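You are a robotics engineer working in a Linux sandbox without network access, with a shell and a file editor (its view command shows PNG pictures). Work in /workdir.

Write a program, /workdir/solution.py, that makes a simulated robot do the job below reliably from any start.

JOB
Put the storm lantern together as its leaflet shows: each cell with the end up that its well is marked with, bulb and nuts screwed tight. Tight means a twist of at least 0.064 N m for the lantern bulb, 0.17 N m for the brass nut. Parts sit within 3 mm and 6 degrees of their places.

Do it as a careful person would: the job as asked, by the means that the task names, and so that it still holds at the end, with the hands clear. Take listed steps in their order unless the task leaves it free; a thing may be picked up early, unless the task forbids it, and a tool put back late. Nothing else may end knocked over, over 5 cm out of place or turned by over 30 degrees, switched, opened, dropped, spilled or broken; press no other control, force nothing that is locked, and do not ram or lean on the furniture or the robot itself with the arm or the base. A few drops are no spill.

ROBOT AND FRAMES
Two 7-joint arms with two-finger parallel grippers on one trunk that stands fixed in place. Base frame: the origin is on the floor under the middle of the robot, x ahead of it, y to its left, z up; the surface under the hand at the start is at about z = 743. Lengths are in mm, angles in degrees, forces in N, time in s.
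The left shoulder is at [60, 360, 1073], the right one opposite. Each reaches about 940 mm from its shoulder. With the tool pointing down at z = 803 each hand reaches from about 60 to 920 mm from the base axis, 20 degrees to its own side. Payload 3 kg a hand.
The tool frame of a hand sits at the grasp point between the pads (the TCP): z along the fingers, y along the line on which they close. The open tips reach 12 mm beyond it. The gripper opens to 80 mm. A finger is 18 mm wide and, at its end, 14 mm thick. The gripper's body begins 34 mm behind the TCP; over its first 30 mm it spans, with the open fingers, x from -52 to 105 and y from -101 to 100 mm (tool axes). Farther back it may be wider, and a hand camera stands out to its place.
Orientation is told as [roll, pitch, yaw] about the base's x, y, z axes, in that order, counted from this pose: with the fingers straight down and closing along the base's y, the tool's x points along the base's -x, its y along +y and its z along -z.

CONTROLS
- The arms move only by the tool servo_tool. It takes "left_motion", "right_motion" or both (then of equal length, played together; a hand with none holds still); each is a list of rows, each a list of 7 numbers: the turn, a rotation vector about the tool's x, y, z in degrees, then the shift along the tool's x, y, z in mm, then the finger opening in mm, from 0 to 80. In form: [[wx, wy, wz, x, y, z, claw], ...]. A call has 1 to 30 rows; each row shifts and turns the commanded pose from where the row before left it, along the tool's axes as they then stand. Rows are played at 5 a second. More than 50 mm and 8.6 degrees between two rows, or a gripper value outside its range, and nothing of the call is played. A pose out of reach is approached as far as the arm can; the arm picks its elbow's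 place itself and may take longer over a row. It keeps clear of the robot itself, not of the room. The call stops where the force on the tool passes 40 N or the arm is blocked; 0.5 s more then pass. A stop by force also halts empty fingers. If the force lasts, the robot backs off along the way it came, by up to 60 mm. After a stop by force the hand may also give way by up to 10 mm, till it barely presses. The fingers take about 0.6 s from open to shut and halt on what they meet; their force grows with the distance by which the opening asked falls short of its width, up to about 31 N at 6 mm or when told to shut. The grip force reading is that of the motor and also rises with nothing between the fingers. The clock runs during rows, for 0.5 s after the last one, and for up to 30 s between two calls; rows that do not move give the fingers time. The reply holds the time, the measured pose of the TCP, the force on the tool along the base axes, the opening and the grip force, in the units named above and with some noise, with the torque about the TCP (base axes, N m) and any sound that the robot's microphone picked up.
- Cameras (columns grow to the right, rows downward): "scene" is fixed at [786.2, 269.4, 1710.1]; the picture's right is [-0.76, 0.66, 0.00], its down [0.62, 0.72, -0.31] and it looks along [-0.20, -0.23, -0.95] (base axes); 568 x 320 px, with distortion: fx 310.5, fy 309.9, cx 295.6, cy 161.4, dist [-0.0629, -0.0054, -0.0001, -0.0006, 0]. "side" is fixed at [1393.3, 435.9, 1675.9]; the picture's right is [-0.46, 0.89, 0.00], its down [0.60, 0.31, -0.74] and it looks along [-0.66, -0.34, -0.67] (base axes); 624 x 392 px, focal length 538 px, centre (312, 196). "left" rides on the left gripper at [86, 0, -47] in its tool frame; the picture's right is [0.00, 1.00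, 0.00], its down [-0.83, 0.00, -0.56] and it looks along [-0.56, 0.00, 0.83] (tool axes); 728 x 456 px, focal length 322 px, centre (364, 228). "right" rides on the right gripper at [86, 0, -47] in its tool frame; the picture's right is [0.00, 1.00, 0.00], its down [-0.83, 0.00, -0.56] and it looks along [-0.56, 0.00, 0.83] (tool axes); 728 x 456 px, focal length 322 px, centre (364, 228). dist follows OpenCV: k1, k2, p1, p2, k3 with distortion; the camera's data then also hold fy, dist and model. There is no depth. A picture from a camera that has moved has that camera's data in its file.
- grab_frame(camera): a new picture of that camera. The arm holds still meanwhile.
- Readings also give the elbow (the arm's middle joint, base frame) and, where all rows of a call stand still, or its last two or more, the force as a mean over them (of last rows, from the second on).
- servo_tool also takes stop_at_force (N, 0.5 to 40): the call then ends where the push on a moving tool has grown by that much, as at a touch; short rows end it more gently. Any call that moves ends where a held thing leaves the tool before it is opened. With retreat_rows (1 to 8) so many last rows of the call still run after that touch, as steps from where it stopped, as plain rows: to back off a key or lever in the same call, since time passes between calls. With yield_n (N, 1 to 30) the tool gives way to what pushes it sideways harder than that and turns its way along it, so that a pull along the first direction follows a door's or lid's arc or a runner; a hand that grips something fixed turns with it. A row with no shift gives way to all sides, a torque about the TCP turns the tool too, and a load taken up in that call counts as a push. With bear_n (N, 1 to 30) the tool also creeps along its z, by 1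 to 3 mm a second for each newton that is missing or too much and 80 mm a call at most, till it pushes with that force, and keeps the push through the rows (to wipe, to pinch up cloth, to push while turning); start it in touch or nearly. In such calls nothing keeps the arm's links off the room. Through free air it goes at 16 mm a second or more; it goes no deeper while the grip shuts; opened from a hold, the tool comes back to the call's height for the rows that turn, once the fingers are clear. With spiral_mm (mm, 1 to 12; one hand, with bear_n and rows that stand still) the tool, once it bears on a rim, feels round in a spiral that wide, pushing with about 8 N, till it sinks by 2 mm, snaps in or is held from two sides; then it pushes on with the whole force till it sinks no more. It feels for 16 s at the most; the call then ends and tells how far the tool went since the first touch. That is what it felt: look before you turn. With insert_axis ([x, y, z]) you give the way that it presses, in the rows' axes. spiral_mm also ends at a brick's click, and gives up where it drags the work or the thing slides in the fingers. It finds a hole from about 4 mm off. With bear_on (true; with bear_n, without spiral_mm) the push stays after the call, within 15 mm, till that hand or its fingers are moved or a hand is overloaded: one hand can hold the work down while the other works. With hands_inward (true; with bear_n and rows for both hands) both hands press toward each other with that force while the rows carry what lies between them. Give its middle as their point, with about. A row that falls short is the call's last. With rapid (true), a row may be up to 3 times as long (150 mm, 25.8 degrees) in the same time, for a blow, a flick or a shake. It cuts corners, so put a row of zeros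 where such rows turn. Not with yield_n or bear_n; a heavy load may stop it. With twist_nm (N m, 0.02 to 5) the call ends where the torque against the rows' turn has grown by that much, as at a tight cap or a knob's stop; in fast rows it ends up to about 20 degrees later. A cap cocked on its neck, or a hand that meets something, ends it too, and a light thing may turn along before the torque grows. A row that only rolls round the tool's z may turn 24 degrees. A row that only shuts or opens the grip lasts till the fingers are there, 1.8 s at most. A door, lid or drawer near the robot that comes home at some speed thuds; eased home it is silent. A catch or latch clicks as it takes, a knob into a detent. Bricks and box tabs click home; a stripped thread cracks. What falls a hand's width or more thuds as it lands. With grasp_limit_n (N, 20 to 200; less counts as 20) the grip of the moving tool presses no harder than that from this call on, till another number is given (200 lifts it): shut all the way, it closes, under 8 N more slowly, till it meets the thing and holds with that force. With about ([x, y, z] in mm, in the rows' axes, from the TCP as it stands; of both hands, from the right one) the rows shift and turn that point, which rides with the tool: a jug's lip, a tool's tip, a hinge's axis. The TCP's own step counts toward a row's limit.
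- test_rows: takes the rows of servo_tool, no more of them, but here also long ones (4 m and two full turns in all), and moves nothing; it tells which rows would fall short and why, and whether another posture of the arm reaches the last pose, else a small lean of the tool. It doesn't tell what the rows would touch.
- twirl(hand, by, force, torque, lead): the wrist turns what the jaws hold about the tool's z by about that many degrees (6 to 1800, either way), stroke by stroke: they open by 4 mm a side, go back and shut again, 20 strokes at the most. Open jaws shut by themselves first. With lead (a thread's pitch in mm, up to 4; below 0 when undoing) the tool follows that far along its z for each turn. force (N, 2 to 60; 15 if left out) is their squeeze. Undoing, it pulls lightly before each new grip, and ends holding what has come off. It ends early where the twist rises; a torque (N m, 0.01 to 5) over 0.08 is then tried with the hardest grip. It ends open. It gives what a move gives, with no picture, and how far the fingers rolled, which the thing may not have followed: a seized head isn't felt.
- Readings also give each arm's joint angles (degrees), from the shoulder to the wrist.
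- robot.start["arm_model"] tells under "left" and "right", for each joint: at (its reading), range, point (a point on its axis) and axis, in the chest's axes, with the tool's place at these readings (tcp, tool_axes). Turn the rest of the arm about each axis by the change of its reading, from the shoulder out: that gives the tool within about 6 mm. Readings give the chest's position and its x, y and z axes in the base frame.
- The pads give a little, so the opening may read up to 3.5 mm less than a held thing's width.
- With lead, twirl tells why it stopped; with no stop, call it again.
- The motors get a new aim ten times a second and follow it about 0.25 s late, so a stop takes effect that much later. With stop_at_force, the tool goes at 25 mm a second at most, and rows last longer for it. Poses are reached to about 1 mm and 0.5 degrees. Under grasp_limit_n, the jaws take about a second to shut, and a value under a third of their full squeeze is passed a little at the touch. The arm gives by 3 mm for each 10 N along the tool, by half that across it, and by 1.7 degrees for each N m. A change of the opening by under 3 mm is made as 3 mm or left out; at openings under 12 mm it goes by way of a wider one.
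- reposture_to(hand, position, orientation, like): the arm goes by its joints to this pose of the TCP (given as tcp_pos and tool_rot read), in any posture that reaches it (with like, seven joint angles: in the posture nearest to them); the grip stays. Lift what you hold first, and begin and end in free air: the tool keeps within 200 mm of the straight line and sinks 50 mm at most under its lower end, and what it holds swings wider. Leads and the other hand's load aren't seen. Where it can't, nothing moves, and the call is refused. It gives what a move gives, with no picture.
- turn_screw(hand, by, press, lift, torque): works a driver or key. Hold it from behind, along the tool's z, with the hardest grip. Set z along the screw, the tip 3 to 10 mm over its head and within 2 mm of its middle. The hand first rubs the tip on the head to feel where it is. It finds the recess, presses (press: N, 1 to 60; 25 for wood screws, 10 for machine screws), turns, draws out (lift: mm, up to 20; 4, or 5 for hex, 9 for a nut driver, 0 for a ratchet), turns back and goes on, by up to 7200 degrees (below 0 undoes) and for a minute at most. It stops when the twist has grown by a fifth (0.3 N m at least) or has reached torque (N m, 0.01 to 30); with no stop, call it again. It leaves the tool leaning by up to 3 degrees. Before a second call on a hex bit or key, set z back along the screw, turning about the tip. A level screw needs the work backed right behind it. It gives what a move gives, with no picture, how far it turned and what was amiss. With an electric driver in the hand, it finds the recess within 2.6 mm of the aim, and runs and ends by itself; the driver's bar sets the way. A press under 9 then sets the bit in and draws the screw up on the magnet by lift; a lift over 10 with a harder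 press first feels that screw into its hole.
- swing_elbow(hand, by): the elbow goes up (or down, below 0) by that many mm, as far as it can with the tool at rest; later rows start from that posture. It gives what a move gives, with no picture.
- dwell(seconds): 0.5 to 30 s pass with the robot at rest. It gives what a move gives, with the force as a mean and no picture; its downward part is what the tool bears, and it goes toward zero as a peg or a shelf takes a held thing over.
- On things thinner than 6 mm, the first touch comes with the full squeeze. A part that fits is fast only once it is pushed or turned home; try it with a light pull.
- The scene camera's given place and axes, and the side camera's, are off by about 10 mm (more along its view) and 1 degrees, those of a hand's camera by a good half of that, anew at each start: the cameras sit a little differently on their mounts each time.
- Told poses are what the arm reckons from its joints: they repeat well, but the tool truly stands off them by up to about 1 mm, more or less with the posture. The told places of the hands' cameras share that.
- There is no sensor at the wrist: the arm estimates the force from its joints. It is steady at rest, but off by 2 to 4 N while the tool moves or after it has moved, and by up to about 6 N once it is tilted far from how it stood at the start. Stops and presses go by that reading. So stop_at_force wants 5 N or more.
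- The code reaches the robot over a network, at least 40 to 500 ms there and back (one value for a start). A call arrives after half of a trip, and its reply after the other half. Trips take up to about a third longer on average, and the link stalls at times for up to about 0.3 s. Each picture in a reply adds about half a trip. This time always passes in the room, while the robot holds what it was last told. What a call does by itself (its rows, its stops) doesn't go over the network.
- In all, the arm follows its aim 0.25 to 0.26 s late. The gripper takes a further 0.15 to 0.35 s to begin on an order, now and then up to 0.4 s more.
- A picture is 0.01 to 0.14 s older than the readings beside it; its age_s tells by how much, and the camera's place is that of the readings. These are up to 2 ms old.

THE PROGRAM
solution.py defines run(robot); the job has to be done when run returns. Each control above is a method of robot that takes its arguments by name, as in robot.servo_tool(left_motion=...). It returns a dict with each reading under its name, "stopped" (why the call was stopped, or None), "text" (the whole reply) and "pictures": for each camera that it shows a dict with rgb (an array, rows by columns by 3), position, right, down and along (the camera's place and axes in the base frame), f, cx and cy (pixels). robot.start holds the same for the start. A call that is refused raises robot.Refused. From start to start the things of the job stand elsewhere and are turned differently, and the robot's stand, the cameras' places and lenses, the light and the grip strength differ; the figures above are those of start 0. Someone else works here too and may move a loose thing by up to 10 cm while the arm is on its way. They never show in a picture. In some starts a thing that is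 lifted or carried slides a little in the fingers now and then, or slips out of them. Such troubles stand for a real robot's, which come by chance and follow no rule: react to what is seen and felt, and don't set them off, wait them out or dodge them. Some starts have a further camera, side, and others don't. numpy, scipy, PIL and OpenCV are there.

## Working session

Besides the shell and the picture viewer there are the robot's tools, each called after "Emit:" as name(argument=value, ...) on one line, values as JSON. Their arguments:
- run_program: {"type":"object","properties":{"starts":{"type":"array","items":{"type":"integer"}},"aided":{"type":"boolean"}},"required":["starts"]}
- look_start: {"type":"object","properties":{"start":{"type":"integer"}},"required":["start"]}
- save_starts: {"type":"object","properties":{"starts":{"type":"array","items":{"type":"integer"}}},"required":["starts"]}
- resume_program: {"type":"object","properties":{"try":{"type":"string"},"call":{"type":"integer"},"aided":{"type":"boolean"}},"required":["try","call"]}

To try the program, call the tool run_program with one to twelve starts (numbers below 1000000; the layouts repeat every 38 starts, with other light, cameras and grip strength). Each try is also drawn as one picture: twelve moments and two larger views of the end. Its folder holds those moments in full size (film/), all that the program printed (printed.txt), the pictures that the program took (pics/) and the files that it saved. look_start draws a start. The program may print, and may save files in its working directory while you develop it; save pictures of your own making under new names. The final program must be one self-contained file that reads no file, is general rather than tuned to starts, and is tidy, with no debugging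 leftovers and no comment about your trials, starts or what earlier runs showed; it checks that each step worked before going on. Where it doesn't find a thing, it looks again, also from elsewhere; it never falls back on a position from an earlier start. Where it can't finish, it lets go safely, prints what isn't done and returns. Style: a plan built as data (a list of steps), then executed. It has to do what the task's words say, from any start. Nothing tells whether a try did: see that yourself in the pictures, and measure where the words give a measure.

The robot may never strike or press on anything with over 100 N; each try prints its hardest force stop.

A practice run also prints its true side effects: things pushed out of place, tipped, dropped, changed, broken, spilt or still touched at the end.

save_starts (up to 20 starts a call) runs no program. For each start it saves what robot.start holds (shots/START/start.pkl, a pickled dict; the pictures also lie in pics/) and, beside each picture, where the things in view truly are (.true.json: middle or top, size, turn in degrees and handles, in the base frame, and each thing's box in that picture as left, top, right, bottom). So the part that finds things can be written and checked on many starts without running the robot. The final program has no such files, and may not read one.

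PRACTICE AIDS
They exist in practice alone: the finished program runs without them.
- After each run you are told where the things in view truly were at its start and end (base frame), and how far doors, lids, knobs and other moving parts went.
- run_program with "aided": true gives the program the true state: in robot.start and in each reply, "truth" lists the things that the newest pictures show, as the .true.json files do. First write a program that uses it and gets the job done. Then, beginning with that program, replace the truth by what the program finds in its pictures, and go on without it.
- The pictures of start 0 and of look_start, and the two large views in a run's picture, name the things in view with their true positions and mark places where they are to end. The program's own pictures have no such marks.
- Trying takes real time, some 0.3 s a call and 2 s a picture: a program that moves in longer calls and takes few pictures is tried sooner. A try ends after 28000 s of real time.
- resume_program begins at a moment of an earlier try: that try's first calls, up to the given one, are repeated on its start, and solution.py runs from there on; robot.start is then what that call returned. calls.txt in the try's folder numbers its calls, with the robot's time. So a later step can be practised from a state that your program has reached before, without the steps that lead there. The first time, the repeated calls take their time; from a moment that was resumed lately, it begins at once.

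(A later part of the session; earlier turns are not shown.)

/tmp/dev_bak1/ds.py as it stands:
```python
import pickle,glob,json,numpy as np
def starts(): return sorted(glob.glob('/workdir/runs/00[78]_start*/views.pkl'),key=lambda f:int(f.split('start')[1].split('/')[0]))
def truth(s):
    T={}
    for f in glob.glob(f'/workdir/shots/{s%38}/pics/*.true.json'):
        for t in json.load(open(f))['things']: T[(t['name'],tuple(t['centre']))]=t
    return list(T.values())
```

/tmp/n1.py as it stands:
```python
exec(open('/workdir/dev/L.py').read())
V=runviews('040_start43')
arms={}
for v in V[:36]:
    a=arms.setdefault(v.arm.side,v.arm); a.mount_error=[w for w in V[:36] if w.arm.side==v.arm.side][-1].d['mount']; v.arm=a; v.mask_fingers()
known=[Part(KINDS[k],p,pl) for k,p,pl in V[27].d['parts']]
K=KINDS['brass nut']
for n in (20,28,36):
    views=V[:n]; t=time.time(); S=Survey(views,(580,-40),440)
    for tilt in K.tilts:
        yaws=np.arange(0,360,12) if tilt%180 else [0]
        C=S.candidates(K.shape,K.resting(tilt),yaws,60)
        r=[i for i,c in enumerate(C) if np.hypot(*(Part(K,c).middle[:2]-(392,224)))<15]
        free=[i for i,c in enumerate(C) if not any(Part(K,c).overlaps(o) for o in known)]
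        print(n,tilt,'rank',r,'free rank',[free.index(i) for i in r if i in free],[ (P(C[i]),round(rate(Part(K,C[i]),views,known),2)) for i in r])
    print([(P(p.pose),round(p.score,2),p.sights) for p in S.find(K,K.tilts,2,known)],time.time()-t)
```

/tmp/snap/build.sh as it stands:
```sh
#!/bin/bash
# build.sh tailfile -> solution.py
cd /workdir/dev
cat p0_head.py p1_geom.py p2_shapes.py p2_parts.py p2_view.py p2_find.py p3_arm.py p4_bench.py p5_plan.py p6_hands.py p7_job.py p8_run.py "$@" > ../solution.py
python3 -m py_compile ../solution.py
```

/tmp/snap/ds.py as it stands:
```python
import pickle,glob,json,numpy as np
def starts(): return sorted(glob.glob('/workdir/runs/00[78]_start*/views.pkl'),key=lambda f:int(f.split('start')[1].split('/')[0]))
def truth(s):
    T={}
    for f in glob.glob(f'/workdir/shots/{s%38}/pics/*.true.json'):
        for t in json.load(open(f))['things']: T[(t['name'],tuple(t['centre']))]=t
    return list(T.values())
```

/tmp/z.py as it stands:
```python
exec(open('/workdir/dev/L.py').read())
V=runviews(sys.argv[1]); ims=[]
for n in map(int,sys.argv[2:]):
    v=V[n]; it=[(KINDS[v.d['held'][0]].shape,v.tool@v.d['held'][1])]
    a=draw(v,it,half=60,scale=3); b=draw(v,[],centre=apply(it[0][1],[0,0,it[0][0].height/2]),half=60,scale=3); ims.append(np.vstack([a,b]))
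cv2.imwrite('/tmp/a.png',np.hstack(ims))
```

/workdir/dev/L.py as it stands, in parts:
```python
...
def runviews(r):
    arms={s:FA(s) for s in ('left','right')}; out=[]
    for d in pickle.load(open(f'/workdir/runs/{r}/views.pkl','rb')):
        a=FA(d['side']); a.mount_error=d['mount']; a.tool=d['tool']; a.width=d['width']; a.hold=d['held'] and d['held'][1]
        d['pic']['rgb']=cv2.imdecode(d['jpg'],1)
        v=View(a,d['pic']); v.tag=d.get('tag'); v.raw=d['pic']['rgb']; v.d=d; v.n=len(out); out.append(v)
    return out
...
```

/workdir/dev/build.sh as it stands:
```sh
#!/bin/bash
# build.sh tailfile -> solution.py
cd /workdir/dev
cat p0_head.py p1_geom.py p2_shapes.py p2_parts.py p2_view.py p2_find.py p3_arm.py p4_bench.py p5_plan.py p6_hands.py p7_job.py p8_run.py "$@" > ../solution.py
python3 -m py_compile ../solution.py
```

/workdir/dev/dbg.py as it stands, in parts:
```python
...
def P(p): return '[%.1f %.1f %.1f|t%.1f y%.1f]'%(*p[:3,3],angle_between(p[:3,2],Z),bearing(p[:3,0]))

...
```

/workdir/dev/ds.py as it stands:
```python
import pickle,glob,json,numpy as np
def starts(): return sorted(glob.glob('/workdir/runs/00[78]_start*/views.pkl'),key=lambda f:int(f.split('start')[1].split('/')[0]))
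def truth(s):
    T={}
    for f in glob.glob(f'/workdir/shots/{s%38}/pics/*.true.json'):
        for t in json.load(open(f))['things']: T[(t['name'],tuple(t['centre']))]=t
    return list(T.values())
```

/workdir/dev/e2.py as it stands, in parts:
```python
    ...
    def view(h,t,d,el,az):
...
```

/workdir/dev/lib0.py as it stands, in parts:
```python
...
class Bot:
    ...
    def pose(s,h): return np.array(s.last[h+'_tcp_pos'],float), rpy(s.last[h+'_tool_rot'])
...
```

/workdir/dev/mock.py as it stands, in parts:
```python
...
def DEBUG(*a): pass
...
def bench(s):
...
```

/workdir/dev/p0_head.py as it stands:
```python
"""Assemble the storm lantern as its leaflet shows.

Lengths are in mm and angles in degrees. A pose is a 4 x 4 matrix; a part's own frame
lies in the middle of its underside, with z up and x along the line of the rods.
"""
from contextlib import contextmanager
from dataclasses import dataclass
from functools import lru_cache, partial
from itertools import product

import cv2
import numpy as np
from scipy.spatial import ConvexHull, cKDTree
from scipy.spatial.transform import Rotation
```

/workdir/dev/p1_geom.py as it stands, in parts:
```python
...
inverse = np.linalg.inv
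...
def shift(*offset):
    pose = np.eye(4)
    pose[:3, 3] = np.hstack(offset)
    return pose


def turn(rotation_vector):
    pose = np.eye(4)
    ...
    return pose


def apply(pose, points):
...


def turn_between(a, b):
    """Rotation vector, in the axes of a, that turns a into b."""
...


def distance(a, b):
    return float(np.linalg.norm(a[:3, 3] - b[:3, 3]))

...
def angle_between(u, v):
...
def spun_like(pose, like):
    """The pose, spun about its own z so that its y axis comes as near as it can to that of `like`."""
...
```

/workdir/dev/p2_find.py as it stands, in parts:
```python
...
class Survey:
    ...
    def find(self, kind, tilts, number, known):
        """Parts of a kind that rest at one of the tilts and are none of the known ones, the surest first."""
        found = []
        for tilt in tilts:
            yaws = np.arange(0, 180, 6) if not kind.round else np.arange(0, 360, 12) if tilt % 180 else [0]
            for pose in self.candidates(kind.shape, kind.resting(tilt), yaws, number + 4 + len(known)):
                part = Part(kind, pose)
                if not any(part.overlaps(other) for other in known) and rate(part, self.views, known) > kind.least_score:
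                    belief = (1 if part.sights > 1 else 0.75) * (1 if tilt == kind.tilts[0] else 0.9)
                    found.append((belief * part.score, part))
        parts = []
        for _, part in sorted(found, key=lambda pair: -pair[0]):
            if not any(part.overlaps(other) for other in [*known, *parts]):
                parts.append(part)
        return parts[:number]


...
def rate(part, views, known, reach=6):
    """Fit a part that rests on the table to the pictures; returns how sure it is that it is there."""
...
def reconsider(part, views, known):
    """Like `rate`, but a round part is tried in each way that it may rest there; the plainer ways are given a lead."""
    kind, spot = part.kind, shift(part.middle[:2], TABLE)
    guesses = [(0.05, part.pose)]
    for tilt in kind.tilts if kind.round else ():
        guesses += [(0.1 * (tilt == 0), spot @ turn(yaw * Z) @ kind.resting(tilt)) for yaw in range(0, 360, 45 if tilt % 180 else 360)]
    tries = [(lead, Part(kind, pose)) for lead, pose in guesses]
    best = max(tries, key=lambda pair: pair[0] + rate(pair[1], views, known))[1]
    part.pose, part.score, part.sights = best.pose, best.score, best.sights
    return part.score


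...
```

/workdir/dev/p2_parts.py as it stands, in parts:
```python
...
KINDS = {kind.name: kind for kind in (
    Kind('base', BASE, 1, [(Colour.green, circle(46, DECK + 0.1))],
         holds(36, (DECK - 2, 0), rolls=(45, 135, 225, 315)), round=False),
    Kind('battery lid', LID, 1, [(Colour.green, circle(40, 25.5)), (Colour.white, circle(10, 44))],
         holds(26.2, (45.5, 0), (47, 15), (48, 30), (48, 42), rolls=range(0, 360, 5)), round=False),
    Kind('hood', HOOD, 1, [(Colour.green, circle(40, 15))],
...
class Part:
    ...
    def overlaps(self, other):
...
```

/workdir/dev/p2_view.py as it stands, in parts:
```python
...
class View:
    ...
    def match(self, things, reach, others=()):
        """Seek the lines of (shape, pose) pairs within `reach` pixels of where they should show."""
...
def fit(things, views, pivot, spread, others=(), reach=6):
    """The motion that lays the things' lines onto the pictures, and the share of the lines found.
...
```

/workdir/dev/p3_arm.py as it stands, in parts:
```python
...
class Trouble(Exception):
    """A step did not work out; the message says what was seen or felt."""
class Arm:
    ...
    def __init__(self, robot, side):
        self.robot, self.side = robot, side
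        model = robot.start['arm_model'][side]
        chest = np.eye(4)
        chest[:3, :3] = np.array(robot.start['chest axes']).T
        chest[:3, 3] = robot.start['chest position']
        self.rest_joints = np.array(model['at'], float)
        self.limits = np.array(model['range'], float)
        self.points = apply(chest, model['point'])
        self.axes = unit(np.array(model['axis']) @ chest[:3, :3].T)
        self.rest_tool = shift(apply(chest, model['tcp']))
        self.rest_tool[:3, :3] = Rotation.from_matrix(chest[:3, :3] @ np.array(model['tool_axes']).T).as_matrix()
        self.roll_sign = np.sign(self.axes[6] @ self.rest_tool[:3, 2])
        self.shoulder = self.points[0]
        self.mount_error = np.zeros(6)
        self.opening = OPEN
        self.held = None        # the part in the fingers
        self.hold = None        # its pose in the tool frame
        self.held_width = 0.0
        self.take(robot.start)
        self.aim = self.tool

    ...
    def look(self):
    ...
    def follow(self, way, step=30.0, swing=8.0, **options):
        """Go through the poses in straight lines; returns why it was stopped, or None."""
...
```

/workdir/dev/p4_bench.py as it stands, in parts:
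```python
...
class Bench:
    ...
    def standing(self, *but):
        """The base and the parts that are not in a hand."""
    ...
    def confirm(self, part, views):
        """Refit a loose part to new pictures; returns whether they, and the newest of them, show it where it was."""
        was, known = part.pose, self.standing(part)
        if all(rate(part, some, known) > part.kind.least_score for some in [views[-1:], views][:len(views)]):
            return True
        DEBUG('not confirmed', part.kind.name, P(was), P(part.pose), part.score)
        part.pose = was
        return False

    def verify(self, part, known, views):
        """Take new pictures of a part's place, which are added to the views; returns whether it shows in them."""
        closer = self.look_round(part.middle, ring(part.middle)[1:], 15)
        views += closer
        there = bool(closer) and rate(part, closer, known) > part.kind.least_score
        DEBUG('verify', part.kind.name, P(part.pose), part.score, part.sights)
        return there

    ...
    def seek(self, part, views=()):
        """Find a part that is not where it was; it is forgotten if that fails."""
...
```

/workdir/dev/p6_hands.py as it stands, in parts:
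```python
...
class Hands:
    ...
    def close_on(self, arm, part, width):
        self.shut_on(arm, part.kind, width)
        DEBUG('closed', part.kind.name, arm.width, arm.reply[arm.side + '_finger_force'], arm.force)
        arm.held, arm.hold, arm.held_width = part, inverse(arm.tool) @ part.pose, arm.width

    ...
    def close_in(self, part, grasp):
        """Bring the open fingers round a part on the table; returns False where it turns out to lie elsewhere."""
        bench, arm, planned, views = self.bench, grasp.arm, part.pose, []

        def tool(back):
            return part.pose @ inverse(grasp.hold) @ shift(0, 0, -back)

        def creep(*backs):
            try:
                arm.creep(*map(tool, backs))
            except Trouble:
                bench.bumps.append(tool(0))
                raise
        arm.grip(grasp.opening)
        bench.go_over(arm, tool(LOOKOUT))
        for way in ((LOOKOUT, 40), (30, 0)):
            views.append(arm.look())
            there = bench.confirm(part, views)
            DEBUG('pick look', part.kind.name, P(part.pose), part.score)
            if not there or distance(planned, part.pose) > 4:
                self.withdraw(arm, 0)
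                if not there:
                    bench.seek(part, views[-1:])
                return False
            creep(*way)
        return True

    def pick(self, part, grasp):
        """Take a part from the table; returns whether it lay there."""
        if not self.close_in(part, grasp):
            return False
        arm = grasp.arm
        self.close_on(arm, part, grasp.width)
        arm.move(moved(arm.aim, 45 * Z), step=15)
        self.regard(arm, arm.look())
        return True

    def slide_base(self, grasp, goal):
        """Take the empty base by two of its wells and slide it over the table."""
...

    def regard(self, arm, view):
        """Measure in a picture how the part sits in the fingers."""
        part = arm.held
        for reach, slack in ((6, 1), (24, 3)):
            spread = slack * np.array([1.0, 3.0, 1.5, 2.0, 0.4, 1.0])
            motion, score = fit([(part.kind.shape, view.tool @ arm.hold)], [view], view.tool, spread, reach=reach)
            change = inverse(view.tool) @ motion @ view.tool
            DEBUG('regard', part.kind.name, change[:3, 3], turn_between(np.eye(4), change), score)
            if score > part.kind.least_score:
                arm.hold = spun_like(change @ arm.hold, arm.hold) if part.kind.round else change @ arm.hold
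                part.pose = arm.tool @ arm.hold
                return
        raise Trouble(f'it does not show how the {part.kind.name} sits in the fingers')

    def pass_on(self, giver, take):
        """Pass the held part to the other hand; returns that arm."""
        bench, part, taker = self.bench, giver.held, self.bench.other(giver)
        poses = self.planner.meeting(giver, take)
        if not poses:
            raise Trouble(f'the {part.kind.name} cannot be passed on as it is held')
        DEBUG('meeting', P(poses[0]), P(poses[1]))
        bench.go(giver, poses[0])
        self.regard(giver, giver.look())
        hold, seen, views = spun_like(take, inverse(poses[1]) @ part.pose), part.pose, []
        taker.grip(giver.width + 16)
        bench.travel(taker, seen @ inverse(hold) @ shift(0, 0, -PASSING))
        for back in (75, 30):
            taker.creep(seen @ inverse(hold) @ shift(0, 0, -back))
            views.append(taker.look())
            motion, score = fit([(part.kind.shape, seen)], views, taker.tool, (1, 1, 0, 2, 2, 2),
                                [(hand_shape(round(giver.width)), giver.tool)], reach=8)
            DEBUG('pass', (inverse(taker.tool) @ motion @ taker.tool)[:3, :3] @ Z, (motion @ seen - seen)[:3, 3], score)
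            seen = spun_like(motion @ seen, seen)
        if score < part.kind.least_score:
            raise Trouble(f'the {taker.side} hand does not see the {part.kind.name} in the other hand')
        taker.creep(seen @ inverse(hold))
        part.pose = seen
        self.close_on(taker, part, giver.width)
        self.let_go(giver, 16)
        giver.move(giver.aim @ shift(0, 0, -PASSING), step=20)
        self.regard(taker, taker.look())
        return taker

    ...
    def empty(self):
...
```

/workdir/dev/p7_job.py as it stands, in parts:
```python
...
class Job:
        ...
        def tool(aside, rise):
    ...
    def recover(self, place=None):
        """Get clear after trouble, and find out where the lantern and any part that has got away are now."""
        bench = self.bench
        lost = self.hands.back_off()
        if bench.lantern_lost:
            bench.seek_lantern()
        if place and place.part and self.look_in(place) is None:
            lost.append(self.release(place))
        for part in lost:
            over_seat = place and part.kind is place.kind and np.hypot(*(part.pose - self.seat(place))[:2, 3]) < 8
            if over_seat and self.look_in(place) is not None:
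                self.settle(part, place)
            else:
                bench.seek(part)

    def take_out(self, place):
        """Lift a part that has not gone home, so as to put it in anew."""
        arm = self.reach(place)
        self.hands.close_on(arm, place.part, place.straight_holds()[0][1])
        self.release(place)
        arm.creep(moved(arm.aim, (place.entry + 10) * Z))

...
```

```bash
cd /workdir/runs; python3 - <<'E'
import glob,re,collections,numpy as np
S=collections.defaultdict(list); Pk=collections.defaultdict(list)
for f in glob.glob('040_start*/log.txt')+glob.glob('03[89]_start*/log.txt'):
    k=0
    for l in open(f):
        m=re.match(r'\d+ #(\d+) regard ([a-z ]+) \[.* ([\d.]+)$',l.strip())
        if m and not ('start45' in f and int(m[1])>119): S[m[2]].append(float(m[3]))
        m=re.match(r'\d+ #(\d+) pick look ([a-z ]+) \[.* ([\d.]+)$',l.strip())
        if m: Pk[m[2]].append(float(m[3]))
for D in (S,Pk):
    for k,v in D.items(): print('%-15s'%k,len(v),np.percentile(v,[0,2,5,10,25,50,75]).round(2))
    print()
E
cat > /tmp/n2.py <<'E'
exec(open('/workdir/dev/L.py').read())
V=runviews('040_start45')
K=KINDS['brass nut']
for ns,h in (((120,122,124,125,127,128,135),120),((105,107,108),105)):
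  hold=V[h].d['held'][1]
  for n in ns:
    v=V[n]; out=[]
    for pitch in (0,12,-12,24,-24,36,-36):
        g=v.tool@turn(pitch*Y)@hold
        m,s=fit([(K.shape,g)],[v],v.tool,2*np.array([1.0,3.0,1.5,2.0,0.4,1.0]),reach=11)
        hh=inverse(v.tool)@m@g
        out.append('%d:%.2f p%.0f(%.1f %.1f)'%(pitch,s,np.degrees(np.arctan2(hh[0,2],-hh[2,2])),*apply(hh,(0,0,11))[[0,2]]))
    print(n,' '.join(out))
E
python3 /tmp/n2.py; python3 /tmp/z.py 040_start45 105 120 122 127
```

```text
cell            387 [0.43 0.64 0.66 0.68 0.71 0.77 0.84]
battery lid     109 [0.22 0.38 0.49 0.55 0.59 0.64 0.67]
reflector cone  68 [0.71 0.72 0.75 0.75 0.8  0.83 0.84]
bulb            120 [0.57 0.58 0.6  0.64 0.7  0.84 0.89]
globe           67 [0.58 0.6  0.63 0.65 0.68 0.73 0.78]
hood            90 [0.58 0.71 0.73 0.76 0.78 0.8  0.82]
brass nut       136 [0.5  0.54 0.57 0.61 0.65 0.68 0.7 ]

cell            228 [0.01 0.49 0.7  0.75 0.82 0.85 0.89]
battery lid     66 [0.08 0.63 0.67 0.69 0.71 0.75 0.78]
reflector cone  48 [0.14 0.56 0.64 0.67 0.73 0.77 0.82]
bulb            62 [0.01 0.11 0.45 0.75 0.77 0.82 0.84]
globe           48 [0.58 0.61 0.61 0.63 0.65 0.69 0.72]
hood            47 [0.7  0.72 0.73 0.75 0.77 0.81 0.84]
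brass nut       116 [0.01 0.25 0.34 0.42 0.7  0.76 0.82]
base            8 [0.77 0.77 0.78 0.78 0.8  0.84 0.86]

120 0:0.43 p7(-2.7 9.9) 12:0.35 p-1(-0.2 8.5) -12:0.44 p11(0.0 7.1) 24:0.39 p-14(-2.6 8.6) -24:0.43 p21(1.2 5.3) 36:0.75 p-15(-1.4 7.4) -36:0.47 p27(2.4 4.2)
122 0:0.37 p2(-1.8 9.3) 12:0.31 p-0(-0.5 8.4) -12:0.40 p10(-3.0 9.6) 24:0.74 p-15(-1.7 7.4) -24:0.37 p26(2.3 4.0) 36:0.78 p-15(-1.5 7.3) -36:0.34 p32(3.0 3.3)
124 0:0.36 p6(-2.2 9.3) 12:0.38 p-2(-0.3 8.4) -12:0.37 p10(-2.9 9.7) 24:0.32 p-23(-0.7 8.2) -24:0.40 p25(2.4 4.0) 36:0.78 p-15(-1.5 7.3) -36:0.27 p34(-2.0 6.1)
125 0:0.35 p4(-2.5 9.6) 12:0.40 p-3(-0.6 8.6) -12:0.38 p8(-3.4 10.1) 24:0.25 p-29(4.3 5.0) -24:0.43 p21(1.0 5.1) 36:0.73 p-15(-1.5 7.2) -36:0.45 p39(-1.7 4.4)
127 0:0.36 p5(-1.2 8.3) 12:0.36 p-1(-0.5 8.3) -12:0.39 p11(-0.4 6.9) 24:0.34 p-23(-0.8 8.1) -24:0.39 p13(1.0 5.7) 36:0.76 p-15(-1.8 7.3) -36:0.28 p37(-2.5 5.6)
128 0:0.37 p1(-1.9 9.3) 12:0.40 p-2(-0.8 8.6) -12:0.38 p9(-2.8 9.4) 24:0.24 p-28(3.3 5.7) -24:0.40 p20(1.0 5.1) 36:0.27 p-32(6.6 3.2) -36:0.40 p39(-2.0 4.6)
135 0:0.40 p1(-1.7 9.1) 12:0.39 p-3(0.1 8.0) -12:0.35 p8(-2.7 9.3) 24:0.29 p-23(-0.6 7.9) -24:0.33 p20(1.1 5.0) 36:0.77 p-15(-1.8 7.3) -36:0.26 p34(-2.8 6.4)
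105 0:0.56 p2(-1.1 7.2) 12:0.56 p1(-1.1 7.2) -12:0.52 p3(-0.4 6.6) 24:0.23 p-20(1.4 7.3) -24:0.57 p7(1.3 5.2) 36:0.31 p-31(1.5 5.0) -36:0.31 p20(1.6 4.7)
107 0:0.60 p2(-1.1 7.2) 12:0.61 p1(-1.1 7.2) -12:0.59 p2(-1.0 7.1) 24:0.29 p-21(4.3 5.6) -24:0.64 p7(1.4 5.1) 36:0.29 p-32(2.6 4.0) -36:0.33 p29(2.5 3.6)
108 0:0.58 p1(-1.2 7.3) 12:0.59 p1(-1.3 7.3) -12:0.56 p2(-1.1 7.1) 24:0.28 p-20(1.0 7.5) -24:0.64 p6(0.8 5.6) 36:0.33 p-20(2.1 3.6) -36:0.42 p29(2.7 3.4)
```

View /tmp/a.png

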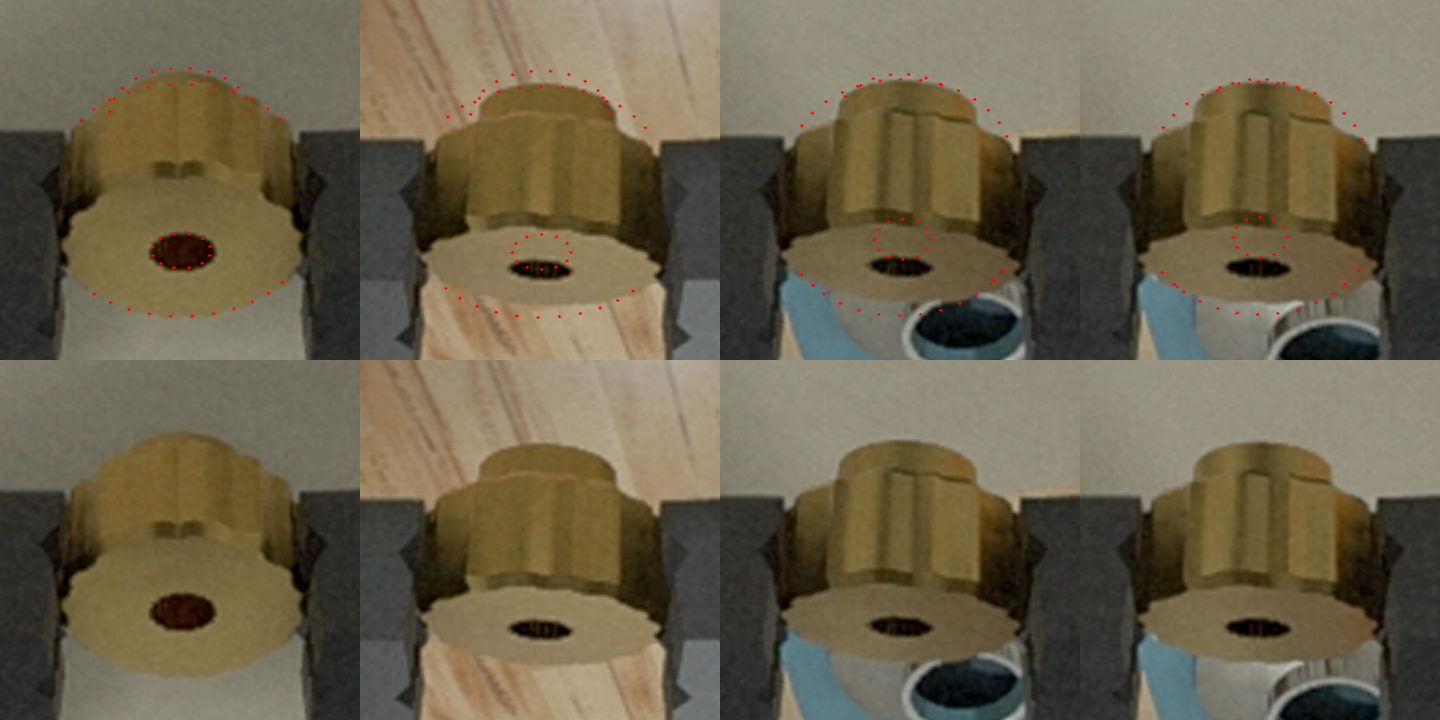

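```bash
cat > /tmp/n2.py <<'E'
exec(open('/workdir/dev/L.py').read())
V=runviews('040_start45')
K=KINDS['brass nut']
for reach,step,dxs in ((6,8,(0,)),(6,10,(-2,0,2)),(8,10,(-2,0,2))):
 print(reach,step,dxs)
 for ns,h in (((120,122,125,127,128,135),120),((105,107),105)):
  hold=V[h].d['held'][1]
  for n in ns:
    v=V[n]; out=[]; t=time.time()
    for pitch,dx in product(range(-4*step,4*step+1,step),dxs):
        g=v.tool@shift(dx,0,0)@turn(pitch*Y)@hold
        m,s=fit([(K.shape,g)],[v],v.tool,2*np.array([1.0,3.0,1.5,2.0,0.4,1.0]),reach=reach)
        hh=inverse(v.tool)@m@g
        out.append((s,'%d,%d:%.2f p%.0f'%(pitch,dx,s,np.degrees(np.arctan2(hh[0,2],-hh[2,2])))))
    print(' ',n,' | '.join(o for _,o in sorted(out)[::-1][:5]),'%.1fs'%(time.time()-t))
E
python3 /tmp/n2.py
```

```text
6 8 (0,)
  120 -16,0:0.46 p18 | 8,0:0.45 p-1 | -8,0:0.43 p9 | -24,0:0.43 p22 | 0,0:0.40 p1 0.1s
  122 -16,0:0.47 p11 | -24,0:0.40 p20 | -8,0:0.39 p9 | 8,0:0.38 p-1 | 0,0:0.36 p2 0.1s
  125 -8,0:0.42 p9 | 0,0:0.42 p0 | 8,0:0.41 p-3 | -24,0:0.40 p20 | -16,0:0.37 p11 0.1s
  127 -16,0:0.45 p12 | -24,0:0.39 p18 | -8,0:0.39 p9 | 8,0:0.34 p-3 | 0,0:0.32 p1 0.1s
  128 0,0:0.41 p-0 | 8,0:0.40 p-2 | -24,0:0.38 p20 | -16,0:0.38 p12 | -8,0:0.37 p8 0.1s
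  135 0,0:0.41 p0 | 8,0:0.39 p-3 | -16,0:0.38 p11 | -8,0:0.38 p10 | -24,0:0.33 p20 0.1s
  105 -16,0:0.59 p6 | 8,0:0.57 p1 | 0,0:0.56 p2 | -24,0:0.55 p7 | -8,0:0.55 p2 0.1s
  107 -16,0:0.65 p6 | 16,0:0.61 p1 | 0,0:0.61 p2 | 8,0:0.60 p1 | -8,0:0.60 p2 0.1s
6 10 (-2, 0, 2)
  120 10,-2:0.76 p-14 | 20,-2:0.75 p-15 | 0,-2:0.64 p-10 | -20,0:0.48 p19 | -30,2:0.45 p26 0.3s
  122 20,-2:0.78 p-14 | 10,-2:0.76 p-14 | 0,-2:0.75 p-13 | -10,-2:0.47 p10 | -20,2:0.47 p23 0.4s
  125 10,-2:0.75 p-14 | 0,-2:0.73 p-14 | -30,2:0.45 p28 | -20,2:0.44 p21 | 0,0:0.42 p0 0.4s
  127 20,-2:0.78 p-14 | 10,-2:0.76 p-14 | 0,-2:0.59 p-8 | -20,2:0.49 p22 | -10,0:0.45 p11 0.4s
  128 10,-2:0.79 p-14 | 0,-2:0.77 p-13 | -30,2:0.41 p28 | -20,2:0.41 p22 | 0,0:0.41 p-0 0.4s
  135 10,-2:0.79 p-14 | 0,-2:0.79 p-14 | 20,-2:0.52 p-14 | 0,0:0.41 p0 | -20,2:0.40 p23 0.4s
  105 -10,-2:0.62 p5 | -20,0:0.59 p6 | -20,2:0.58 p7 | 0,2:0.57 p2 | 0,0:0.56 p2 0.4s
  107 -10,-2:0.65 p5 | -20,2:0.62 p7 | 10,-2:0.62 p1 | 10,0:0.61 p1 | 0,2:0.61 p2 0.4s
8 10 (-2, 0, 2)
  120 10,-2:0.76 p-14 | 20,-2:0.75 p-15 | 0,-2:0.73 p-13 | -20,0:0.48 p19 | -20,2:0.46 p22 0.4s
  122 20,-2:0.78 p-14 | 10,-2:0.76 p-14 | 0,-2:0.75 p-13 | -10,-2:0.46 p10 | -20,2:0.46 p23 0.5s
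  125 10,-2:0.75 p-14 | 20,-2:0.75 p-15 | 0,-2:0.74 p-14 | -40,2:0.45 p47 | -40,0:0.45 p40 0.4s
  127 20,-2:0.77 p-14 | 10,-2:0.76 p-14 | 0,-2:0.73 p-13 | -20,2:0.48 p22 | -10,0:0.44 p11 0.4s
  128 10,-2:0.79 p-14 | 20,-2:0.79 p-14 | 0,-2:0.78 p-13 | -20,2:0.41 p21 | 0,0:0.41 p-0 0.4s
  135 10,-2:0.79 p-14 | 0,-2:0.79 p-14 | 20,-2:0.79 p-14 | 0,2:0.41 p0 | 0,0:0.40 p1 0.5s
  105 -20,2:0.61 p6 | -20,0:0.58 p6 | -20,-2:0.58 p6 | 0,0:0.56 p2 | 10,0:0.56 p1 0.5s
  107 -20,0:0.64 p6 | 10,-2:0.61 p1 | -20,2:0.61 p5 | 20,0:0.61 p0 | 20,-2:0.60 p0 0.4s
```

```bash
cd /workdir/dev; python3 - <<'E'
import re
def sub(f,a,b):
    s=open(f).read(); assert s.count(a)==1,(f,a,s.count(a)); open(f,'w').write(s.replace(a,b))
sub('p0_head.py','from contextlib import contextmanager','from contextlib import contextmanager, suppress')
sub('p2_find.py','''    tries = [(lead, Part(kind, pose)) for lead, pose in guesses]
    best = max(tries, key=lambda pair: pair[0] + rate(pair[1], views, known))[1]
''','''    tries = [(lead, Part(kind, pose), reach) for lead, pose in guesses for reach in (6, 16)]
    _, best, _ = max(tries, key=lambda trial: trial[0] + rate(trial[1], views, known, trial[2]))
''')
sub('p2_find.py','''                if not any(part.overlaps(other) for other in known) and rate(part, self.views, known) > kind.least_score:
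                    belief = (1 if part.sights > 1 else 0.75) * (1 if tilt == kind.tilts[0] else 0.9)
                    found.append((belief * part.score, part))
''','''                if any(part.overlaps(other) for other in known):
                    continue
                if rate(part, self.views, known) > 0.75 * kind.least_score and len(tilts) > 1:
                    reconsider(part, self.views, known)
                if part.score > kind.least_score:
                    found.append((part.score * (1 if part.sights > 1 else 0.75), part))
''')
sub('p4_bench.py','''        was, known = part.pose, self.standing(part)
        if all(rate(part, some, known) > part.kind.least_score for some in [views[-1:], views][:len(views)]):
            return True
''','''        was, known, least = part.pose, self.standing(part), part.kind.least_score
        if rate(part, views, known) < least + (0.22 if len(views) > 1 else 0):
            reconsider(part, views, known)
            DEBUG('reconsidered', P(was), P(part.pose), part.score)
        if min(part.score, rate(Part(part.kind, part.pose), views[-1:], known)) > least:
            return True
''')
sub('p4_bench.py','there = bool(closer) and rate(part, closer, known) > part.kind.least_score','there = bool(closer) and reconsider(part, closer, known) > part.kind.least_score')
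sub('p6_hands.py','if not there or distance(planned, part.pose) > 4:','if not there or distance(planned, part.pose) > 4 or angle_between(planned[:3, 2], part.pose[:3, 2]) > 8:')
s=open('p6_hands.py').read()
a=s.index('    def regard(self'); b=s.index('    def pass_on(')
s=s[:a]+'''    def regard(self, arm, view):
        """Measure in a picture how the part sits in the fingers; if that is not plain, try it tipped and shifted there."""
        part, spread = arm.held, np.array([1.0, 3.0, 1.5, 2.0, 0.4, 1.0])

        def trial(hold, reach, slack):
            motion, score = fit([(part.kind.shape, view.tool @ hold)], [view], view.tool, slack * spread, reach=reach)
            return score, inverse(view.tool) @ motion @ view.tool @ hold
        score, hold = trial(arm.hold, 6, 1)
        if score < part.kind.least_score + 0.1:
            rivals = [trial(shift(x, 0, 0) @ turn(pitch * Y) @ arm.hold, 8, 2) for x in (-2, 0, 2) for pitch in range(-40, 41, 10)]
            rival = max(trial(arm.hold, 24, 3), *rivals, key=lambda pair: pair[0])
            DEBUG('rival', score, rival[0])
            score, hold = rival if rival[0] > score + 0.12 else (score, hold)
        DEBUG('regard', part.kind.name, (hold @ inverse(arm.hold))[:3, 3], turn_between(np.eye(4), hold @ inverse(arm.hold)), score)
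        if score < part.kind.least_score:
            raise Trouble(f'it does not show how the {part.kind.name} sits in the fingers')
        arm.hold = spun_like(hold, arm.hold) if part.kind.round else hold
        part.pose = arm.tool @ arm.hold

'''+s[b:]
open('p6_hands.py','w').write(s)
sub('p6_hands.py','''        self.regard(arm, arm.look())
        arm.creep(tool(8))
        arm.follow([tool(-2)], step=1.5, stop_at_force=6)
''','''        with suppress(Trouble):
            self.regard(arm, arm.look())
        if not arm.follow([tool(8)], step=5, stop_at_force=9):
            arm.follow([tool(-2)], step=1.5, stop_at_force=6)
''')
sub('p6_hands.py','arm.held, arm.hold, arm.held_width = part, inverse(arm.tool) @ part.pose, arm.width','arm.held, arm.hold, arm.held_width, arm.setbacks = part, inverse(arm.tool) @ part.pose, arm.width, 0')
sub('p3_arm.py','''        self.held_width = 0.0
''','''        self.held_width = 0.0
        self.setbacks = 0       # how often there was trouble since it was gripped
''')
sub('p7_job.py','''            else:
                bench.seek(part)

''','''            else:
                bench.seek(part)
        for arm in bench.arms:
            arm.setbacks += 1
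            if arm.held and arm.setbacks > 1:
                self.hands.empty()

''')
sub('p7_job.py','''"""Get clear after trouble, and find out where the lantern and any part that has got away are now."""''','''"""Get clear after trouble, find the lantern and what has got away, and put down what keeps making trouble."""''')
E
python3 /tmp/n1.py 2>&1 | grep -v rank
```

```text
[('[387.3 232.4 742.7|t0.0 y0.0]', 0.6, 3), ('[226.6 -249.6 752.6|t70.5 y180.0]', 0.58, 1)] 32.26468801498413
[('[388.2 221.6 751.6|t64.4 y90.0]', 0.55, 3)] 22.955711603164673
[('[391.9 219.0 745.6|t40.1 y90.0]', 0.73, 3)] 26.312180757522583
```

```bash
cd /workdir/dev; ./build.sh dbg.py && (timeout 280 python3 -u dry.py 5 12 & timeout 280 python3 -u dry.py 26 31; wait) 2>&1 | cut -c1-250
```

```text
start 26 start 5 The lantern is put together.
    t 1118 calls 582 cpu 51 ['cal5', 'cal5', '438 -88.7 942.4 t112.5t104.0', '402.8 106.9 882.8 t123.3t104.0', '411.5 8.2 843.4 t120.0t135.0']
start 31 The lantern is put together.
    t 1140 calls 595 cpu 54 ['cal5', 'cal5', '481.4 25.2 932.3 t104.0t118.0', '490.1 27.4 1073 t97.4t90.0', 'lay battery lid', '456.5 91.8 873.4 t120.0t135.0']
start 12 The lantern is put together.
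    t 1135 calls 592 cpu 43 ['cal5', 'cal5', '525.7 63.6 903.3 t117.0t118.0', '528 68.7 882.4 t112.5t104.0', '681.6 47.9 813.2 t135.0t135.0']
The lantern is put together.
    t 1126 calls 580 cpu 47 ['cal5', 'cal5', '539.3 36.4 903.3 t117.0t118.0', '480.7 23.6 873.3 t117.0t118.0', '520.4 92.4 819.9 t139.9t118.0']
```

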